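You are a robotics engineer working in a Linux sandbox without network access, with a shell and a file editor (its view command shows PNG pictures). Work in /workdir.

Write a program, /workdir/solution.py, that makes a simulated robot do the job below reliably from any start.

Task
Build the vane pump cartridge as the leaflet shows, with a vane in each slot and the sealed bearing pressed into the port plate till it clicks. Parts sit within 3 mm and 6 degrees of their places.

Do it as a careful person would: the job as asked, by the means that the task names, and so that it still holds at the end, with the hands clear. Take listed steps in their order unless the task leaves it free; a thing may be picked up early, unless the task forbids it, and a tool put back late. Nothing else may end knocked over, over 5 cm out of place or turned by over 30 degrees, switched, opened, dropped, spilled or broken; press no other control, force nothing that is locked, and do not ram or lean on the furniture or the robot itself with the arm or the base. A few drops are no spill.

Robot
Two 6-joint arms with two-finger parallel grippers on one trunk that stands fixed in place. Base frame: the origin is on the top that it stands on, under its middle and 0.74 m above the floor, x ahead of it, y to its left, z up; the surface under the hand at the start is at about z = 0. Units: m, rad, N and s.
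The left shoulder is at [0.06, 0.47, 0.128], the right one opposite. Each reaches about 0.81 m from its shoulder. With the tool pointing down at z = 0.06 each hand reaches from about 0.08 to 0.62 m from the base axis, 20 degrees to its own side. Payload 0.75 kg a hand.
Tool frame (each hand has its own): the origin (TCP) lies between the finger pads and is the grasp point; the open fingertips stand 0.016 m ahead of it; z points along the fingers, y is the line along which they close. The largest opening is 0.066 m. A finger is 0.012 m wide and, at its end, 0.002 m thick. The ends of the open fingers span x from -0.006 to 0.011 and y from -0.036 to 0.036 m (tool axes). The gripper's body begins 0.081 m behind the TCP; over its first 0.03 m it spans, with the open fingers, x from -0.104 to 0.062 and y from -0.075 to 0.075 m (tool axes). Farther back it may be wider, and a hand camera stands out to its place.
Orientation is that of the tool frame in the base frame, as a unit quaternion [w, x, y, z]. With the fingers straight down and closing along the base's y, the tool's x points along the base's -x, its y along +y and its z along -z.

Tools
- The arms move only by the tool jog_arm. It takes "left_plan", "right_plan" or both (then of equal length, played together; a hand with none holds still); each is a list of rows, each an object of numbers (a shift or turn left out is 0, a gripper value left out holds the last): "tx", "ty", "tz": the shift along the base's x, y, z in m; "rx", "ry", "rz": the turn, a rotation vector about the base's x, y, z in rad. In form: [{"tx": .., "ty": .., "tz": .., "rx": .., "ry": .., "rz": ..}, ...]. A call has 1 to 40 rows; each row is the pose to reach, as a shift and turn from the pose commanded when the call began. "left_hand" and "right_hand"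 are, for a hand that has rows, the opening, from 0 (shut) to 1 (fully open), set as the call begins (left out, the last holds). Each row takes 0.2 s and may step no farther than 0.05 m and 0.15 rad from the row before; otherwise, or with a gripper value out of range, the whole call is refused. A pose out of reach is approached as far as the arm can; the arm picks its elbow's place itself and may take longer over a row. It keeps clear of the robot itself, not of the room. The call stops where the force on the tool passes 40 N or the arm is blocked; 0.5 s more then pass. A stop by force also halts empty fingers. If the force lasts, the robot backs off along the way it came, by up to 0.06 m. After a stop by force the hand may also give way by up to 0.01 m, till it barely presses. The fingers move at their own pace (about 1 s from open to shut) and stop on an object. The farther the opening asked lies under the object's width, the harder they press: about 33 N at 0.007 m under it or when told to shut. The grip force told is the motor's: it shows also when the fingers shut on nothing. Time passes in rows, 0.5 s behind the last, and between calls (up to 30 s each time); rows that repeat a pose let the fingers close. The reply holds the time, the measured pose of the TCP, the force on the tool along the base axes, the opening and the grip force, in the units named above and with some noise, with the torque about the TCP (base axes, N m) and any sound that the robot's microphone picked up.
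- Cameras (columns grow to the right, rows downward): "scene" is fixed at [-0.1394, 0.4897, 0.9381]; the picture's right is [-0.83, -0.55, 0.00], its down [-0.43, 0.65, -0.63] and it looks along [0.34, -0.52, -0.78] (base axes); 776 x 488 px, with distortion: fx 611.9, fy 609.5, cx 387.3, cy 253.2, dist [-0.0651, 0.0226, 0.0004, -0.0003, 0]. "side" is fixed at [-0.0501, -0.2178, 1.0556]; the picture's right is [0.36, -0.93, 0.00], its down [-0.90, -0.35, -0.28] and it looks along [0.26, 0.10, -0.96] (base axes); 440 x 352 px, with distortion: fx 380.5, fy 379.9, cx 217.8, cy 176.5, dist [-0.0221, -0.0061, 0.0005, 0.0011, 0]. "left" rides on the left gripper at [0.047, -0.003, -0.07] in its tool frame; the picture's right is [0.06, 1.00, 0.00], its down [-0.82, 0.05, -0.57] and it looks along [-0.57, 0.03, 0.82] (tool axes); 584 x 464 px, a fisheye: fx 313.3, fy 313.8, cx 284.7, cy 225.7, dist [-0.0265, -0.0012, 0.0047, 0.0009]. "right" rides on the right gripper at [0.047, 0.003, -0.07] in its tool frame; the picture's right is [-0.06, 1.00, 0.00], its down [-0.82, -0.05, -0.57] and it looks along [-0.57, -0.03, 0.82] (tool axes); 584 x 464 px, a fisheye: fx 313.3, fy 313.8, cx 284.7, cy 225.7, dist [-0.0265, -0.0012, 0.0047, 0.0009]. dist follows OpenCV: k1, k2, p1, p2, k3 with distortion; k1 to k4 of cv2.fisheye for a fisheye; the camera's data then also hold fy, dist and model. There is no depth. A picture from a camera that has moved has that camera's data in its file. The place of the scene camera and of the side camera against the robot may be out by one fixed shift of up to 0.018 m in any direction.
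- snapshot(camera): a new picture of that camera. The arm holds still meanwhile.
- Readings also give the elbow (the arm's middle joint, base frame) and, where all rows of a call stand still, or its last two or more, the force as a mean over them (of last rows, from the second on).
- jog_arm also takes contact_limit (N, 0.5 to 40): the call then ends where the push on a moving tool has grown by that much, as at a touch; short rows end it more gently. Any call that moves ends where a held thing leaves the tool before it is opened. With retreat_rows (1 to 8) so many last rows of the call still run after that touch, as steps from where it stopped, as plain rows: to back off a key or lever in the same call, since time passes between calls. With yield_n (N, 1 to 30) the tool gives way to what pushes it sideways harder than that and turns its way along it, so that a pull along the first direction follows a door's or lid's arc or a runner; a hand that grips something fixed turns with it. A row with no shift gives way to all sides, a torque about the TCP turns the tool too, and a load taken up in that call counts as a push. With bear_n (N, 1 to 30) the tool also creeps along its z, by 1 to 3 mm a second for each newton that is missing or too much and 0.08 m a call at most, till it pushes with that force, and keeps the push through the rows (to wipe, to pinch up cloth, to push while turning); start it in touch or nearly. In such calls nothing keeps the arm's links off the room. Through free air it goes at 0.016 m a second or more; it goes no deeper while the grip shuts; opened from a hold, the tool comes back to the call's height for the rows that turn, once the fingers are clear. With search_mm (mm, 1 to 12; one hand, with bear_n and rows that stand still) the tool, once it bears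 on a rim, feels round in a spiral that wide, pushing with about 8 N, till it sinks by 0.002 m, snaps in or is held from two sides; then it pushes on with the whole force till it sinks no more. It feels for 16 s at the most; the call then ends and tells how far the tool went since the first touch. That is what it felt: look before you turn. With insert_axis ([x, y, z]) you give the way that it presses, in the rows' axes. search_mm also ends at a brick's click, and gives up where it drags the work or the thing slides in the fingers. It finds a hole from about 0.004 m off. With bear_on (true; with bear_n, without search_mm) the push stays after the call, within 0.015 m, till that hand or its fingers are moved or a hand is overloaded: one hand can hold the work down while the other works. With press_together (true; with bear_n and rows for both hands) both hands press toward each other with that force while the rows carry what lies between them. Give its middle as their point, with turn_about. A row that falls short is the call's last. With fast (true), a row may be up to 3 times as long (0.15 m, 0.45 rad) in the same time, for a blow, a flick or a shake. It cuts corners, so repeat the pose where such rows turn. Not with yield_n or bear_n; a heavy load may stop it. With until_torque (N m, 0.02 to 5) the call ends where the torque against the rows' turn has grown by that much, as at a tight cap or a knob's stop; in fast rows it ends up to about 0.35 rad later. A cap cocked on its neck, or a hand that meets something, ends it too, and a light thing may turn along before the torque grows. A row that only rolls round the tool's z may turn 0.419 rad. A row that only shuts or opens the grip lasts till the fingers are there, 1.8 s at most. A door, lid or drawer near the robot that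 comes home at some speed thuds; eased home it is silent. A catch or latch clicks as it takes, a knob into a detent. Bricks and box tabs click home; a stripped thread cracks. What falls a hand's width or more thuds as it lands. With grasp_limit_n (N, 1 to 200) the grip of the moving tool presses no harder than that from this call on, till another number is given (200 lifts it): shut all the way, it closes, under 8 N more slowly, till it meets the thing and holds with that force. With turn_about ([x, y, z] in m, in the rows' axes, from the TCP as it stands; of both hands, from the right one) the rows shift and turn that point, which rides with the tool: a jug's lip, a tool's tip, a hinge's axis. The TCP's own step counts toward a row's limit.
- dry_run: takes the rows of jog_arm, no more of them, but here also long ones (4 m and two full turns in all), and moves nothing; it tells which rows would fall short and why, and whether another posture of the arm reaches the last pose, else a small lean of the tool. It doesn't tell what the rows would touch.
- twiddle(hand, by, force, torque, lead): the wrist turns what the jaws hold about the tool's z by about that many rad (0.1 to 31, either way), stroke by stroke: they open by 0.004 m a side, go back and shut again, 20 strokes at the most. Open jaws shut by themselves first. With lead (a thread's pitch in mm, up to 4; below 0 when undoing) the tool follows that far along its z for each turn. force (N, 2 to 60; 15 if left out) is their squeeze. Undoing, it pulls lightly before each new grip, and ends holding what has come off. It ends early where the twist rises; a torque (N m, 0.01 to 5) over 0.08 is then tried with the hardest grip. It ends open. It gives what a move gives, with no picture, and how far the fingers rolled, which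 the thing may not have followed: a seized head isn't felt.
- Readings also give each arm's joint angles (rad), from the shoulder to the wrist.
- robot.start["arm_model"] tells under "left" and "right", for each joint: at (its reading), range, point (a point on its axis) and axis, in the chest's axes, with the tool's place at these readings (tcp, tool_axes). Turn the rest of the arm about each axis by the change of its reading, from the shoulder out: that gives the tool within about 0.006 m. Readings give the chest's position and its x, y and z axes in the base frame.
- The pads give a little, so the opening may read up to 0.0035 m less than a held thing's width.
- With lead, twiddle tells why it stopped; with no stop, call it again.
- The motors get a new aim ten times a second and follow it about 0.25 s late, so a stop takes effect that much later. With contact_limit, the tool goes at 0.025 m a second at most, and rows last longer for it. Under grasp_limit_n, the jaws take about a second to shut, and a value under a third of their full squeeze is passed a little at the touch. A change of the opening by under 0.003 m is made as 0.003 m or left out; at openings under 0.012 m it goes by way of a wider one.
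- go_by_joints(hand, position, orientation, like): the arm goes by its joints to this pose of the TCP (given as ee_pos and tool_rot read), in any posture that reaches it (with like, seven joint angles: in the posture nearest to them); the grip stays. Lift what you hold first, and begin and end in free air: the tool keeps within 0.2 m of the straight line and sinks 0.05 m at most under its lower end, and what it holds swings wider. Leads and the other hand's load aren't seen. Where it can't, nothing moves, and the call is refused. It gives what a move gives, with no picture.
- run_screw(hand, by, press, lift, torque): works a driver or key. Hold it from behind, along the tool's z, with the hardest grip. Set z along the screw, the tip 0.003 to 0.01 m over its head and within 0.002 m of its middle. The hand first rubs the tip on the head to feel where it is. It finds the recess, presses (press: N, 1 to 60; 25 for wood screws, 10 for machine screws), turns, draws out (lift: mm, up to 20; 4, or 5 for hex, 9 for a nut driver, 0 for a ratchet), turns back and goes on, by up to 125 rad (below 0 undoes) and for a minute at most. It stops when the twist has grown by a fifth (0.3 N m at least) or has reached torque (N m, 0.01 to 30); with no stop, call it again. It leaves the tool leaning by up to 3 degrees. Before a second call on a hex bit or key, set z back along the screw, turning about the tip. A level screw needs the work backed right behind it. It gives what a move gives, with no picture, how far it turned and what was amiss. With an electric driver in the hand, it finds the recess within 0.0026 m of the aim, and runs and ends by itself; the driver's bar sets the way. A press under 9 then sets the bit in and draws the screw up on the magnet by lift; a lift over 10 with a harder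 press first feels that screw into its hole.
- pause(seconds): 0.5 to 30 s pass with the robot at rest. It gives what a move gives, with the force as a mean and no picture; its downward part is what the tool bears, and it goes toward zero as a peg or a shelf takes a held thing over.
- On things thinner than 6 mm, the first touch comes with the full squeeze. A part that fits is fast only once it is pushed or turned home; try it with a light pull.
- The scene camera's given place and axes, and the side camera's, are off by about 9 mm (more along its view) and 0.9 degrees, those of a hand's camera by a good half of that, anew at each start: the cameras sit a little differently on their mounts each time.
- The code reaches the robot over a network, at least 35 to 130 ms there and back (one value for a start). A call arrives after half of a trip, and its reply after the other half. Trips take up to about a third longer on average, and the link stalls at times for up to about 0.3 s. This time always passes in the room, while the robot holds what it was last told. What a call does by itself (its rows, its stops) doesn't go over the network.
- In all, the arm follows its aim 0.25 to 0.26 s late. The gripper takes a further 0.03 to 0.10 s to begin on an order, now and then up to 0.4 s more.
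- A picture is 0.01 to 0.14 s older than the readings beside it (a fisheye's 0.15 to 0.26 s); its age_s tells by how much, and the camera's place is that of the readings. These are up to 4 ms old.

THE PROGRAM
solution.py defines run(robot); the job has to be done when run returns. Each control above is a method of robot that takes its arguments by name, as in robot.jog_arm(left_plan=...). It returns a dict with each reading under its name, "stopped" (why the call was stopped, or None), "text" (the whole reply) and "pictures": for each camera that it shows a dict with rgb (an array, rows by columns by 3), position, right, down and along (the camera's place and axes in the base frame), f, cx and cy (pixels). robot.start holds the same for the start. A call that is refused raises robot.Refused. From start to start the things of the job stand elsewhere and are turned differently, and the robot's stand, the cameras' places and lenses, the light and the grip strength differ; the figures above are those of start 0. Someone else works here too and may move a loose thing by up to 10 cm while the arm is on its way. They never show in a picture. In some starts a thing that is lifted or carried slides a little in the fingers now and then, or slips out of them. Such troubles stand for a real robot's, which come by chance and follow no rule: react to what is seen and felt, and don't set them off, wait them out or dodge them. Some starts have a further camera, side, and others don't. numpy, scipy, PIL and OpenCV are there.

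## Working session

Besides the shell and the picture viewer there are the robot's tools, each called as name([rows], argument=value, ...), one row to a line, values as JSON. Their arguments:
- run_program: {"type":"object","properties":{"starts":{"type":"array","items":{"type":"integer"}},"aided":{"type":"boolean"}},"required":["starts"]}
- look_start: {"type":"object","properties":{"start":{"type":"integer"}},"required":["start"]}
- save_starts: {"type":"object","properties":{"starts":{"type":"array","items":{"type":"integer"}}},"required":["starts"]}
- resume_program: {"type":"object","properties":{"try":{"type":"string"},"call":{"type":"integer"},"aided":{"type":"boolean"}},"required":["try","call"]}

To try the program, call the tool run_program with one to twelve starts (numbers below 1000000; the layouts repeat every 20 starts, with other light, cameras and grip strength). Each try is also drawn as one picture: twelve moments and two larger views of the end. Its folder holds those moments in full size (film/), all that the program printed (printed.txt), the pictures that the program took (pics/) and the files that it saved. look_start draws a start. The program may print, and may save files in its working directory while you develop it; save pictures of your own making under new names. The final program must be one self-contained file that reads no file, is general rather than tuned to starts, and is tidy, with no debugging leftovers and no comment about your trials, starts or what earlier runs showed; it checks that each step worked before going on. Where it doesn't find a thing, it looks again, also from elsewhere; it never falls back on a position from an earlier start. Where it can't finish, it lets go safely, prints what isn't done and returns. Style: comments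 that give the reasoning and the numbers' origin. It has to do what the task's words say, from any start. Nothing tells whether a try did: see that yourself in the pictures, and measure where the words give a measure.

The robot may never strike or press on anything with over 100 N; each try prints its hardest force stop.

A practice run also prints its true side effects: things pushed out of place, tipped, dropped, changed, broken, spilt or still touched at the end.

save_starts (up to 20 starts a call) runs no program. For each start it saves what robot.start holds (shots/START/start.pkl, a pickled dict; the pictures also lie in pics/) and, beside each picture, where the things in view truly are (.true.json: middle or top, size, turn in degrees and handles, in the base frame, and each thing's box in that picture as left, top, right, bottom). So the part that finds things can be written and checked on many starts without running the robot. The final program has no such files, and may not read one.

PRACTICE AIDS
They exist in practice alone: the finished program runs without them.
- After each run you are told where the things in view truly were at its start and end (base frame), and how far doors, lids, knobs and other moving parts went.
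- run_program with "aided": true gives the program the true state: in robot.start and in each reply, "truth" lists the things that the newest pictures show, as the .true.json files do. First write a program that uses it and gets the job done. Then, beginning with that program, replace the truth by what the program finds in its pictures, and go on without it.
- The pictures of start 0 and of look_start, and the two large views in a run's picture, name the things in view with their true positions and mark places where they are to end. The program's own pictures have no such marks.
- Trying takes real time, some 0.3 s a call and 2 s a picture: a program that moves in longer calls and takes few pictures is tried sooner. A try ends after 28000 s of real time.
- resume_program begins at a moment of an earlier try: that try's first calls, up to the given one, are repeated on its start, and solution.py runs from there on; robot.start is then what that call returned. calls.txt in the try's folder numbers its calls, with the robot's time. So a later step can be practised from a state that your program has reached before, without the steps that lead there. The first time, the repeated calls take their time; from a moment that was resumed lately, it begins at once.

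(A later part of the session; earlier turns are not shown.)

```bash
cd /workdir/dev; cat p1_geom.py p2_vision.py
```

```text
"""Builds the vane pump cartridge: cam ring, rotor, six vanes, port plate, bearing.

The fits have a few tenths of a millimetre of play, while the arms' readings are off by
millimetres and degrees.  So everything is measured with the hand cameras, by fitting
edge models of the parts to the pictures, and each part is steered relative to its seat.
"""
from collections import Counter
from itertools import chain, product

import cv2
import numpy as np
from scipy.optimize import least_squares
from scipy.spatial import ConvexHull
from scipy.spatial.transform import Rotation

MM = 1e-3
DEG = np.pi / 180
UNITS = np.repeat([MM, DEG], 3)        # of a shift and a turn
UP = np.array([0.0, 0.0, 1.0])


# --------------------------------------------------------------------------------------
# Rigid motions, as 4 x 4 matrices in metres
# --------------------------------------------------------------------------------------

def pose(turn=None, place=None):
    T = np.eye(4)
    if turn is not None:
        T[:3, :3] = turn
    if place is not None:
        T[:3, 3] = place
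    return T


def inverse(T):
    return pose(T[:3, :3].T, -T[:3, :3].T @ T[:3, 3])


def apply(T, points):
    return np.asarray(points) @ T[:3, :3].T + T[:3, 3]


def rot(vector):
    return cv2.Rodrigues(np.array(vector, float))[0]


def rotvec(T):
    return Rotation.from_matrix(T[:3, :3]).as_rotvec()


def shift(x=0.0, y=0.0, z=0.0):
    return pose(None, [x, y, z])


def spin(angle):
    return pose(rot([0, 0, angle]))


def pitch(angle):
    return pose(rot([0, angle, 0]))


def twist(x):
    """The pose with shift x[:3] and rotation vector x[3:]."""
    return pose(rot(x[3:6]), x[:3])


def untwist(T):
    return np.r_[T[:3, 3], rotvec(T)]


def yaw_of(T):
    return np.arctan2(T[1, 0], T[0, 0])


def tilt_of(T):
    return np.arccos(np.clip(T[2, 2], -1, 1))


def wrap(angle, period=2 * np.pi):
    return (angle + period / 2) % period - period / 2


def norm(v):
    return float(np.linalg.norm(v))


def rigid(T):
    """T without the skew that rounding leaves, which would grow as poses are chained."""
    u, _, vt = np.linalg.svd(T[:3, :3])
    return pose(u @ vt, T[:3, 3])


def levelled(T):
    """T set upright, if it is so within what a fit can tell."""
    return pose(spin(yaw_of(T))[:3, :3], T[:3, 3]) if tilt_of(T) < 5 * DEG else T


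def blend(A, B, t):
    """The pose a fraction t of the way from A to B."""
    return pose(rot(t * rotvec(B @ inverse(A))) @ A[:3, :3], A[:3, 3] + t * (B[:3, 3] - A[:3, 3]))


# --------------------------------------------------------------------------------------
# Edge models.  Sizes are in mm, as measured from close pictures of the parts from many
# sides.  A part's frame has its origin in the middle of its underside, z up.
# --------------------------------------------------------------------------------------

def arc(radius, z, n, at=(0, 0), span=(0, 360), radius_y=None):
    """n points and their tangents along a level circle or ellipse."""
    ry = radius if radius_y is None else radius_y
    a = (span[0] + (span[1] - span[0]) * (np.arange(n) + 0.5) / n) * DEG
    tangent = np.c_[-radius * np.sin(a), ry * np.cos(a), np.zeros(n)]
    return np.c_[at[0] + radius * np.cos(a), at[1] + ry * np.sin(a), np.full(n, z),
                 tangent / np.linalg.norm(tangent, axis=1)[:, None]]


def line(a, b, n):
    a, b = np.array(a, float), np.array(b, float)
    t = (np.arange(n)[:, None] + 0.5) / n
    return np.c_[a + t * (b - a), np.tile((b - a) / norm(b - a), (n, 1))]


def rectangle(a, b, z, na, nb, corner=0.0):
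    return np.vstack([line((corner - a, s * b, z), (a - corner, s * b, z), na) for s in (1, -1)]
                     + [line((s * a, corner - b, z), (s * a, b - corner, z), nb) for s in (1, -1)])


def moved(edges, T):
    return np.c_[apply(T, edges[:, :3] * MM) / MM, edges[:, 3:] @ T[:3, :3].T]


def repeated(edges, times):
    """The edges, repeated evenly round the z axis."""
    return np.vstack([moved(edges, spin(2 * np.pi * k / times)) for k in range(times)])


def ports(z):
    """The two kidney-shaped oil ports that both brass plates have."""
    ends = [line((22.3 * np.cos(a), 22.3 * np.sin(a), z), (28.9 * np.cos(a), 28.9 * np.sin(a), z), 3)
            for a in (-65.8 * DEG, -34.1 * DEG)]
    return repeated(np.vstack([arc(r, z, 6, span=(-65.8, -34.1)) for r in (22.3, 28.9)] + ends), 2)


def bore(angle):
    """The radius of the cam ring's oval bore, at that angle from the line of its holes."""
    return 1 / np.hypot(np.cos(angle) / 29.05, np.sin(angle) / 32.8)


def in_cylinder(P, radius, z0, z1, x=0.0):
    return ((P[..., 0] - x) ** 2 + P[..., 1] ** 2 < radius ** 2) & (P[..., 2] > z0) & (P[..., 2] < z1)


def in_box(P, a, b, z0, z1):
    return (abs(P[..., 0]) < a) & (abs(P[..., 1]) < b) & (P[..., 2] > z0) & (P[..., 2] < z1)


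class Model:
    """What can be seen of a thing.

    top: level edges seen from anywhere above, for searching.  more: further edges.
    posts: upright cylinders (radius, z0, z1, x, points), whose outline depends on the view.
    solid: tells which points are inside; a little undersize, so that no edge hides itself.
    period: the turn about z after which the thing looks the same (0: any).
    disc: whether it is round, seen from above.  rests: other ways in which it can lie.
    ledges: the heights of its faces on which a fallen part may come to lie.
    """

    def __init__(self, name, top, more=(), posts=(), solid=None, period=0.0, disc=False, rests=(), ledges=()):
        self.name, self.ledges = name, ledges
        self.top = np.vstack(top)
        self.edges = np.vstack([self.top, *more])
        self.posts, self.solid, self.period = posts, solid, period
        self.disc, self.rests = disc, [np.eye(4), *rests]
        self.low, self.high = self.edges[:, :3].min(0), self.edges[:, :3].max(0)
        self.middle = (self.low + self.high) / 2 * MM
        # Points all over the thing (m), to keep the hand away from.
        self.cloud = np.vstack([self.edges] + [arc(r, z, 10, at=(x, 0)) for r, z0, z1, x, _ in posts
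                                               for z in np.linspace(z0, z1 + 2, 9)])[:, :3] * MM

    def covers(self, P):
        """Whether points (mm) lie over or under the thing."""
        if self.disc:
            return np.hypot(P[..., 0], P[..., 1]) < self.high[0]
        return ((P[..., :2] > self.low[:2]) & (P[..., :2] < self.high[:2])).all(-1)

    def outline(self, eye):
        parts = [self.edges]
        for radius, z0, z1, x, n in self.posts:
            towards = np.arctan2(eye[1], eye[0] - x)
            aside = np.arccos(radius / max(np.hypot(eye[1], eye[0] - x), radius))
            for a in (towards - aside, towards + aside):
                foot = (x + radius * np.cos(a), radius * np.sin(a))
                parts.append(line((*foot, z0), (*foot, z1), n))
        return np.vstack(parts)


class Vane(Model):
    """A vane, with those lengths along x, y and z.  It is black, so only its outline shows: that
    of a block with edges chamfered by 1 mm."""

    def __init__(self, *size):
        half = np.array(size) / 2
        self.corners = np.array([signs * (half - 1 + face) + [0, 0, half[2]]
                                 for signs in product((1, -1), repeat=3) for face in np.eye(3)])
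        self.hull = ConvexHull(self.corners)
        super().__init__("vane", [rectangle(*half[:2], z, 5, 3) for z in (0, half[2], size[2])], period=np.pi,
                         solid=lambda P: in_box(P, *(half[:2] - 0.7), 0.7, size[2] - 0.7))

    def outline(self, eye):
        front = self.hull.equations @ [*eye, 1] > 0
        rim = [self.corners[np.delete(self.hull.simplices[facet], k)]
               for facet, k in zip(*np.nonzero(front[:, None] & ~front[self.hull.neighbors]))]
        return np.vstack([line(a, b, max(int(norm(b - a)), 5)) for a, b in rim if norm(b - a) > 2])


class Group:
    """Things that stand on one another, as one model in the frame of the first."""

    def __init__(self, things):
        self.members = [(t.model, inverse(things[0].T) @ t.T) for t in things]
        self.middle = things[0].model.middle

    def outline(self, eye):
        return np.vstack([moved(model.outline(apply(inverse(T), eye * MM) / MM), T) for model, T in self.members])

    def solid(self, P):
        return np.any([model.solid(apply(inverse(T), P * MM) / MM) for model, T in self.members], 0)


DECK = 46.0          # the face of the fixture's brass plate, over the bench
PIN_X, PIN_TOP = 35.5, 83.0
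RING_H = 24.0
STUB, ROTOR_FACE, SHAFT_TOP = 14.0, 38.0, 72.0
PLATE_H, BOSS_TOP, SEAT_FLOOR = 6.0, 19.0, 14.0
BEARING_H = 10.0
VANE_W, VANE_T, VANE_H = 14.0, 4.8, 24.0
RACK_FLOOR, RACK_PITCH = 4.0, 32.0


def fixture_solid(P):
    return (in_cylinder(P, 41.6, 0, DECK - 0.6) | in_cylinder(P, 43.6, 0, 35) | in_cylinder(P, 50.1, 0, 21.5)
            | in_box(P, 69.5, 69.5, 0, 9.7) | in_cylinder(abs(P), 2.7, 0, PIN_TOP - 2, PIN_X)
            | in_cylinder(abs(P) - [58.7, 58.7, 0], 6, 0, 17))


def ring_solid(P):
    return in_cylinder(P, 41.5, 0.3, RING_H - 0.4) & ((P[..., 0] / 29.4) ** 2 + (P[..., 1] / 33.2) ** 2 > 1)


def rotor_solid(P):
    return in_cylinder(P, 26.3, STUB + 0.3, ROTOR_FACE - 0.3) | in_cylinder(P, 5.6, 0.5, SHAFT_TOP - 1)


def plate_solid(P):
    return (in_cylinder(P, 41.6, 0.3, PLATE_H - 0.3)
            | in_cylinder(P, 17.3, 1, BOSS_TOP - 0.4) & ~in_cylinder(P, 15.4, SEAT_FLOOR - 0.4, BOSS_TOP + 1))


FIXTURE = Model(
    "fixture",
    top=[arc(42, DECK - 0.3, 110), arc(6.4, DECK - 1, 16), ports(DECK), rectangle(69.9, 69.9, 10.05, 36, 36, 3),
         repeated(arc(8.45, 10.45, 12, at=(58.75, 58.75)), 4)],
    more=[arc(50.6, 21.9, 70), arc(42, 38.15, 60), rectangle(70, 70, -0.5, 30, 30, 3)],
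    posts=[(3, DECK + 1, PIN_TOP - 3, s * PIN_X, 14) for s in (1, -1)],
    solid=fixture_solid, period=np.pi, ledges=(10, DECK, PIN_TOP))
RING = Model(
    "cam ring",
    top=[arc(42, RING_H, 110), arc(29.05, RING_H, 90, radius_y=32.8), repeated(arc(3.55, RING_H, 14, at=(PIN_X, 0)), 2)],
    posts=[(42, 2, RING_H - 2, 0, 8)], solid=ring_solid, period=np.pi, disc=True, ledges=(RING_H,))
ROTOR = Model(
    "rotor",
    top=[repeated(np.vstack([arc(27, ROTOR_FACE, 10, span=(8, 52)), line((12.5, -2, ROTOR_FACE), (12.5, 2, ROTOR_FACE), 2)]
                            + [line((13.5, y, ROTOR_FACE), (25.8, y, ROTOR_FACE), 7) for y in (3.05, -3.05)]), 6)],
    more=[repeated(np.vstack([arc(27, STUB + 1, 6, span=(8, 52))]
                             + [line((26.8, y, STUB + 2), (26.8, y, ROTOR_FACE - 1), 6) for y in (2.65, -2.65)]), 6)],
    posts=[(27, STUB + 2, ROTOR_FACE - 1, 0, 8), (5.9, ROTOR_FACE + 1, SHAFT_TOP - 2, 0, 18)],
    solid=rotor_solid, period=np.pi / 3, disc=True,
    rests=[shift(z=2.8 * MM) @ pitch(33 * DEG)])           # tipped off its stub, onto its rim
PLATE = Model(
    "port plate",
    top=[arc(42, PLATE_H, 110), repeated(arc(3.35, PLATE_H, 14, at=(PIN_X - 0.3, 0)), 2), ports(PLATE_H),
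         arc(18, BOSS_TOP - 0.7, 44), arc(15.2, BOSS_TOP, 30), arc(6.6, SEAT_FLOOR - 0.3, 16)],
    more=[arc(42, 0.7, 70)], solid=plate_solid, period=np.pi, disc=True, ledges=(PLATE_H,))
BEARING = Model(
    "bearing",
    top=[arc(14, BEARING_H - 1, 36), arc(11.9, BEARING_H, 44), arc(8.5, BEARING_H, 36), arc(6.15, BEARING_H, 24)],
    more=[arc(14, 0.3, 30)], posts=[(14, 1, BEARING_H - 1, 0, 5)],
    solid=lambda P: in_cylinder(P, 13.6, 0.3, BEARING_H - 1.1) | in_cylinder(P, 12, 0.3, BEARING_H - 0.3), disc=True)
RACK = Model(
    "vane rack",
    top=[rectangle(99.7, 19.9, 12, 80, 16)], more=[rectangle(99.7, 19.9, 0, 40, 8)],
    solid=lambda P: in_box(P, 99.3, 19.5, 0.3, 11.7), period=np.pi, ledges=(12,))
BLOCK = Model(
    "rotor block",
    top=[rectangle(35, 35, 16, 24, 24), arc(6.5, 16, 16)], more=[rectangle(35, 35, 0, 16, 16)],
    solid=lambda P: in_box(P, 34.6, 34.6, 0.3, 15.7), period=np.pi / 2, ledges=(16,))
VANE = Vane(VANE_W, VANE_T, VANE_H)
# A fallen vane lies on its face or on its edge; turned by UPRIGHT, it stands again.
FALLEN = [Vane(VANE_H, VANE_W, VANE_T), Vane(VANE_H, VANE_T, VANE_W)]
UPRIGHT = {model: shift(z=VANE_H / 2 * MM) @ pitch(-90 * DEG) @ shift(*-model.middle) for model in FALLEN}
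# The leaflet's frame is in the middle of its lower edge, x pointing to its back.
LEAFLET_SLOPE = np.array([186.0, 0, 265.0])
LEAFLET = Model("leaflet", [line(t * LEAFLET_SLOPE - [0, 210, 0], t * LEAFLET_SLOPE + [0, 210, 0], 30) for t in np.linspace(0, 1, 20)])
# The robot's own mast: its foot, its joint and its pole, which leans back.
MAST = Model("mast", [arc(54, z, 30) for z in (10, 25, 40)] + [arc(42, z, 24) for z in (55, 70, 85, 100)]
             + [arc(25, z, 16, at=(0.2 * (100 - z), 0)) for z in range(115, 400, 15)], disc=True)


def finger_model(width):
    """The outlines of the two fingers in the tool's frame, at that opening (mm)."""
    edges = []
    for s in (1, -1):
        h = 1.023 * width / 2           # touching the deck shows the readings to be that much small
        edges += [line((-3.0, s * (h + 0.15), 14), (-24.9, s * (h + 6.26), -46.4), 40),
                  line((8.2, s * (h + 3.25), 14), (14.15, s * (h + 16.14), -15.7), 30),
                  line((-1, s * (h - 0.12), 16), (6, s * (h - 0.12), 16), 8)]
    return Model("fingers", edges)


# --------------------------------------------------------------------------------------
# Pictures, and fitting the models to them
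# --------------------------------------------------------------------------------------

class View:
    """A picture with its lens and its colour gradients.

    T is the camera's pose in the base frame; free marks the pixels that no finger covers.
    """

    def __init__(self, picture):
        self.rgb = picture["rgb"]
        self.h, self.w = self.rgb.shape[:2]
        self.f = np.array([picture["f"], picture.get("fy", picture["f"])])
        self.c = np.array([picture["cx"], picture["cy"]])
        self.k = np.r_[picture.get("dist", ()), np.zeros(5)]
        self.fisheye = picture.get("model") == "fisheye"
        self.T = rigid(pose(np.c_[picture["right"], picture["down"], picture["along"]], picture["position"]))
        self.free = np.ones((self.h, self.w), bool)
        # Steel and bench are about equally bright, so two colour differences join the brightness.
        r, g, b = np.moveaxis(self.rgb.astype(np.float32), 2, 0)
        self.channels = cv2.GaussianBlur(np.dstack([(r + g + b) / 3, 1.2 * (g - r), 0.8 * (b - (r + g) / 2)]), (0, 0), 0.8)
        self.gx, self.gy = gradients(self.channels)
        self._field = self._plan = None

    def project(self, P):
        """Pixels of points given in the camera's frame."""
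        k = self.k
        if self.fisheye:
            r = np.hypot(P[..., 0], P[..., 1]) + 1e-12
            t = np.arctan2(r, P[..., 2])
            bent = t * (1 + t ** 2 * (k[0] + t ** 2 * (k[1] + t ** 2 * (k[2] + t ** 2 * k[3]))))
            return P[..., :2] * (bent / r)[..., None] * self.f + self.c
        xy = P[..., :2] / np.maximum(P[..., 2:], 1e-3)
        r2 = np.minimum((xy ** 2).sum(-1, keepdims=True), 2.0)
        return xy * (1 + r2 * (k[0] + r2 * k[1])) * self.f + self.c

    def ray(self, uv):
        """The direction of a pixel; the lens's few per cent of distortion do not matter here."""
        xy = (np.asarray(uv) - self.c) / self.f
        d = norm(xy) + 1e-12
        t = d if self.fisheye else np.arctan(d)
        return np.r_[xy / d * np.sin(t), np.cos(t)]

    def sees(self, uv):
        i = np.round(uv).astype(int)
        inside = (i[..., 0] > 4) & (i[..., 0] < self.w - 5) & (i[..., 1] > 4) & (i[..., 1] < self.h - 5)
        return inside & self.free[i[..., 1].clip(0, self.h - 1), i[..., 0].clip(0, self.w - 1)]

    def colours(self, T, points):
        """The colours at those of a thing's points (mm) that are in view."""
        uv = self.project(apply(inverse(self.T) @ T, np.asarray(points)[:, :3] * MM))
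        i = np.round(uv[self.sees(uv)]).astype(int)
        return self.rgb[i[:, 1], i[:, 0]].astype(float)

    def blackness(self, brightness):
        """From 0 to 1.  A vane has 0.2 to 0.7 of the brightness of the bench, which fills most
        of a picture."""
        return np.clip(3 - brightness / (0.3 * np.median(self.channels[self.free, 0])), 0, 1)

    def field(self):
        if self._field is None:
            self._field = cv2.GaussianBlur(edge_field(self.gx, self.gy, self.free), (0, 0), 1.5)
        return self._field

    def stand_at(self, T):
        self.T, self._plan = T, None

    def plan(self):
        if self._plan is None:
            self._plan = Plan(self)
        return self._plan

    def nearest_edges(self, uv, normal, reach):
        """Along each normal, the best edge within reach (px): its offset and a weight up to 1."""
        steps = np.arange(-reach - 1, reach + 1.01, 0.5)
        at = (uv[:, None] + steps[None, :, None] * normal[:, None]).astype(np.float32)
        gx, gy = (cv2.remap(g, at[..., 0], at[..., 1], cv2.INTER_CUBIC) for g in (self.gx, self.gy))
        nx, ny = normal[:, 0, None, None], normal[:, 1, None, None]
        across = np.linalg.norm(gx * nx + gy * ny, axis=2)
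        strength = np.maximum(across - np.linalg.norm(gy * nx - gx * ny, axis=2), 0)
        strength[:, 1:-1] *= (across[:, 1:-1] >= across[:, :-2]) & (across[:, 1:-1] > across[:, 2:])
        strength[:, [0, -1]] = 0
        # Grain gives gradients of 1 to 2 grey levels a pixel, a part's edge 4 and more.
        j = (strength / (strength + 4) * np.exp(-(steps / reach) ** 2)).argmax(1).clip(1, len(steps) - 2)
        i = np.arange(len(uv))
        before, peak, after = across[i, j - 1], across[i, j], across[i, j + 1]
        between = np.clip(0.5 * (before - after) / np.minimum(before - 2 * peak + after, -1e-6), -1, 1)
        return steps[j] + 0.5 * between, strength[i, j] ** 2 / (strength[i, j] ** 2 + 9)


def gradients(image):
    return cv2.Scharr(image, cv2.CV_32F, 1, 0) / 32, cv2.Scharr(image, cv2.CV_32F, 0, 1) / 32


def edge_field(gx, gy, valid):
    """Cosine and sine of twice the edge's direction, fading out for faint edges."""
    xx, yy, xy = (gx * gx).sum(2), (gy * gy).sum(2), (gx * gy).sum(2)
    return np.dstack([xx - yy, 2 * xy]) * (valid / (xx + yy + 12)).astype(np.float32)[..., None]


def visible_edges(view, model, T, others=()):
    """The model's edge points (m) that the view shows, with their pixels and normals there.

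    others: (model, pose) of further things that may stand in the way.
    """
    seen = inverse(view.T) @ T
    eye = inverse(seen)[:3, 3] / MM
    edges = model.outline(eye)
    uv = view.project(apply(seen, edges[:, :3] * MM))
    keep = view.sees(uv)
    edges, uv = edges[keep], uv[keep]
    sight = eye - edges[:, :3]
    sight /= np.linalg.norm(sight, axis=1)[:, None]
    trail = edges[:, None, :3] + sight[:, None] * np.arange(1.5, 90, 2.0)[None, :, None]
    keep = np.ones(len(edges), bool)
    for other, where in [(model, T), *others]:
        if other.solid:
            keep &= ~other.solid(apply(inverse(where) @ T, trail * MM) / MM).any(1)
    edges, uv = edges[keep], uv[keep]
    along = view.project(apply(seen, (edges[:, :3] + 0.1 * edges[:, 3:]) * MM)) - uv
    along /= np.linalg.norm(along, axis=1)[:, None] + 1e-12
    return edges[:, :3] * MM, uv, np.c_[along[:, 1], -along[:, 0]]


class Fit:
    """A pose measured in a view.  score: the share of the visible edge points that lie on an
    edge of the picture; count: their number; information: the pose's inverse covariance."""

    def __init__(self, view, T, score=0.0, count=0, information=None):
        self.view, self.seen = view, inverse(view.T) @ T
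        self.score, self.count, self.information = score, count, information

    @property
    def T(self):
        return self.view.T @ self.seen


def fit(view, model, T, spread, others=(), reach=6, prior=None):
    """Moves the model from T till its edges lie on the picture's.

    spread: how far (3 shifts in mm, 3 turns in degrees; the model's axes) it may lie from
    prior, or else from T.  The search narrows from reach pixels to 1.5.
    """
    prior = T if prior is None else prior
    pull = np.diag(1 / (np.asarray(spread) * np.repeat([MM, DEG], 3)) ** 2)
    to_camera = inverse(view.T)
    for r in [r for r in (14, 10, 8, 6, 4, 3, 2) if r <= reach] + [1.5, 1.5]:
        P, uv, normal = visible_edges(view, model, T, others)
        if len(P) < 12:
            return Fit(view, T)
        offset, weight = view.nearest_edges(uv, normal, r)
        target = (uv * normal).sum(1) + offset
        for _ in range(3):
            nudged = np.array([apply(to_camera @ T @ N, P) for N in NUDGES])
            errors = (view.project(nudged) * normal).sum(2) - target
            error, slope = errors[0], (errors[1:] - errors[0]).T / 1e-5
            w = weight / (1 + (error / (0.35 * r)) ** 2)
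            # Neighbouring points err alike, so each counts as good to a pixel only, or worse
            # while the search is still wide.
            information = slope.T @ (slope * w[:, None]) / (r / 1.5)
            drift = untwist(inverse(prior) @ T)
            T = T @ twist(-np.linalg.solve(information + pull, slope.T @ (w * error) / (r / 1.5) + pull @ drift))
    return Fit(view, T, float((weight * (abs(error) < 1.2)).mean()), len(P), information)


NUDGES = [np.eye(4)] + [twist(1e-5 * e) for e in np.eye(6)]


def slide(view, model, T, reach, others=()):
    """Slides the model's outline over the picture by up to reach pixels, to where it fits best."""
    _, uv, normal = visible_edges(view, model, T, others)
    if len(uv) < 12:
        return Fit(view, T)
    low = np.floor(uv.min(0)).astype(int)
    cell = np.round(uv).astype(int) - low
    stencil = np.zeros((cell[:, 1].max() + 1, cell[:, 0].max() + 1, 2), np.float32)
    np.add.at(stencil, (cell[:, 1], cell[:, 0]), np.c_[normal[:, 0] ** 2 - normal[:, 1] ** 2, 2 * normal.prod(1)])
    field = cv2.copyMakeBorder(view.field(), reach, reach, reach, reach, cv2.BORDER_CONSTANT)
    window = field[low[1]:low[1] + stencil.shape[0] + 2 * reach, low[0]:low[0] + stencil.shape[1] + 2 * reach]
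    _, best, _, at = cv2.minMaxLoc(cv2.matchTemplate(window, stencil, cv2.TM_CCORR))
    middle = uv.mean(0)
    swing = pose(rot(np.cross(view.ray(middle), view.ray(middle + at - reach))))
    moved = apply(view.T @ swing @ inverse(view.T) @ T, model.middle) - apply(T, model.middle)
    return Fit(view, pose(None, moved) @ T, best / len(uv), len(uv))


def fit_best(view, model, guesses, spread, reach, others=(), keep=3):
    """Slides each guess into place, fits the most promising ones and returns the best fit."""
    slid = sorted(((slide(view, model, T, reach, others), T) for T in guesses), key=lambda s: -s[0].score)
    fits = [fit(view, model, s.T, spread, others, prior=T) for s, T in slid[:keep]]
    return max(fits, key=lambda f: f.score)


def turned(T, period, step):
    """T at turns about its z, step degrees apart, over one period."""
    return [T @ spin(a) for a in np.arange(0, max(period, 1e-6) - 1e-9, step * DEG)]


class Plan:
    """A picture redrawn as a plan of the bench at any height, to search for things on."""
    CELL = 1.5 * MM

    def __init__(self, view):
        # Farther off than the camera is high, things are too foreshortened to search for.
        eye = view.T[:3, 3]
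        middle, half = eye[:2] + 0.5 * eye[2] * view.T[:2, 2], eye[2]
        self.x, self.y = np.meshgrid(*(np.arange(c - half, c + half, self.CELL, dtype=np.float32) for c in middle))
        self.view, self.levels = view, {}

    def level(self, z):
        if z not in self.levels:
            view = self.view
            P = apply(inverse(view.T), np.dstack([self.x, self.y, np.full_like(self.x, z * MM)]))
            uv = view.project(P).astype(np.float32)
            valid = cv2.erode((view.sees(uv) & (P[..., 2] > 0)).astype(np.uint8), np.ones((3, 3), np.uint8))
            image = cv2.GaussianBlur(cv2.remap(view.channels, uv[..., 0], uv[..., 1], cv2.INTER_LINEAR), (0, 0), 0.6)
            self.levels[z] = cv2.GaussianBlur(edge_field(*gradients(image), valid), (0, 0), 0.9)
        return self.levels[z]

    def match(self, edges):
        """How well level edges (mm) fit when centred on each cell."""
        half = int(np.hypot(edges[:, 0], edges[:, 1]).max() * MM / self.CELL) + 2
        heights = np.round(edges[:, 2] / 6) * 6
        score = np.zeros(self.x.shape, np.float32)
        for height in np.unique(heights):
            some = edges[heights == height]
            cell = np.round(some[:, :2] * MM / self.CELL).astype(int) + half
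            stencil = np.zeros((2 * half + 1, 2 * half + 1, 2), np.float32)
            np.add.at(stencil, (cell[:, 1], cell[:, 0]), np.c_[some[:, 4] ** 2 - some[:, 3] ** 2, -2 * some[:, 3] * some[:, 4]])
            field = cv2.copyMakeBorder(self.level(height), *[half] * 4, cv2.BORDER_CONSTANT)
            score += cv2.matchTemplate(field, stencil, cv2.TM_CCORR)
        return score / len(edges)

    def under(self, model, T):
        """The cells that a thing covers."""
        return model.covers(apply(inverse(T), np.dstack([self.x, self.y, np.zeros_like(self.x)])) / MM)

    def search(self, model, rest, cells):
        """The two likeliest (score, pose) of the model lying as in pose rest on one of the cells."""
        edges = repeated(model.top, 17) if model.disc else model.top
        if model.disc:
            yaws = [0.0] if tilt_of(rest) < DEG else np.arange(0, 360, 30) * DEG
        else:
            yaws = np.arange(0, np.pi, 6 / norm(model.high[:2]))            # its corners move by 6 mm a step
        scores = np.array([self.match(moved(edges, spin(yaw) @ rest)) for yaw in yaws])
        best = np.where(cells, scores.max(0), np.float32(-1))
        found = []
        for _ in range(2):
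            i, j = np.unravel_index(best.argmax(), best.shape)
            found.append((best[i, j], shift(self.x[i, j], self.y[i, j]) @ spin(yaws[scores[:, i, j].argmax()]) @ rest))
            cv2.circle(best, (int(j), int(i)), 16, -1.0, -1)
        return found
```

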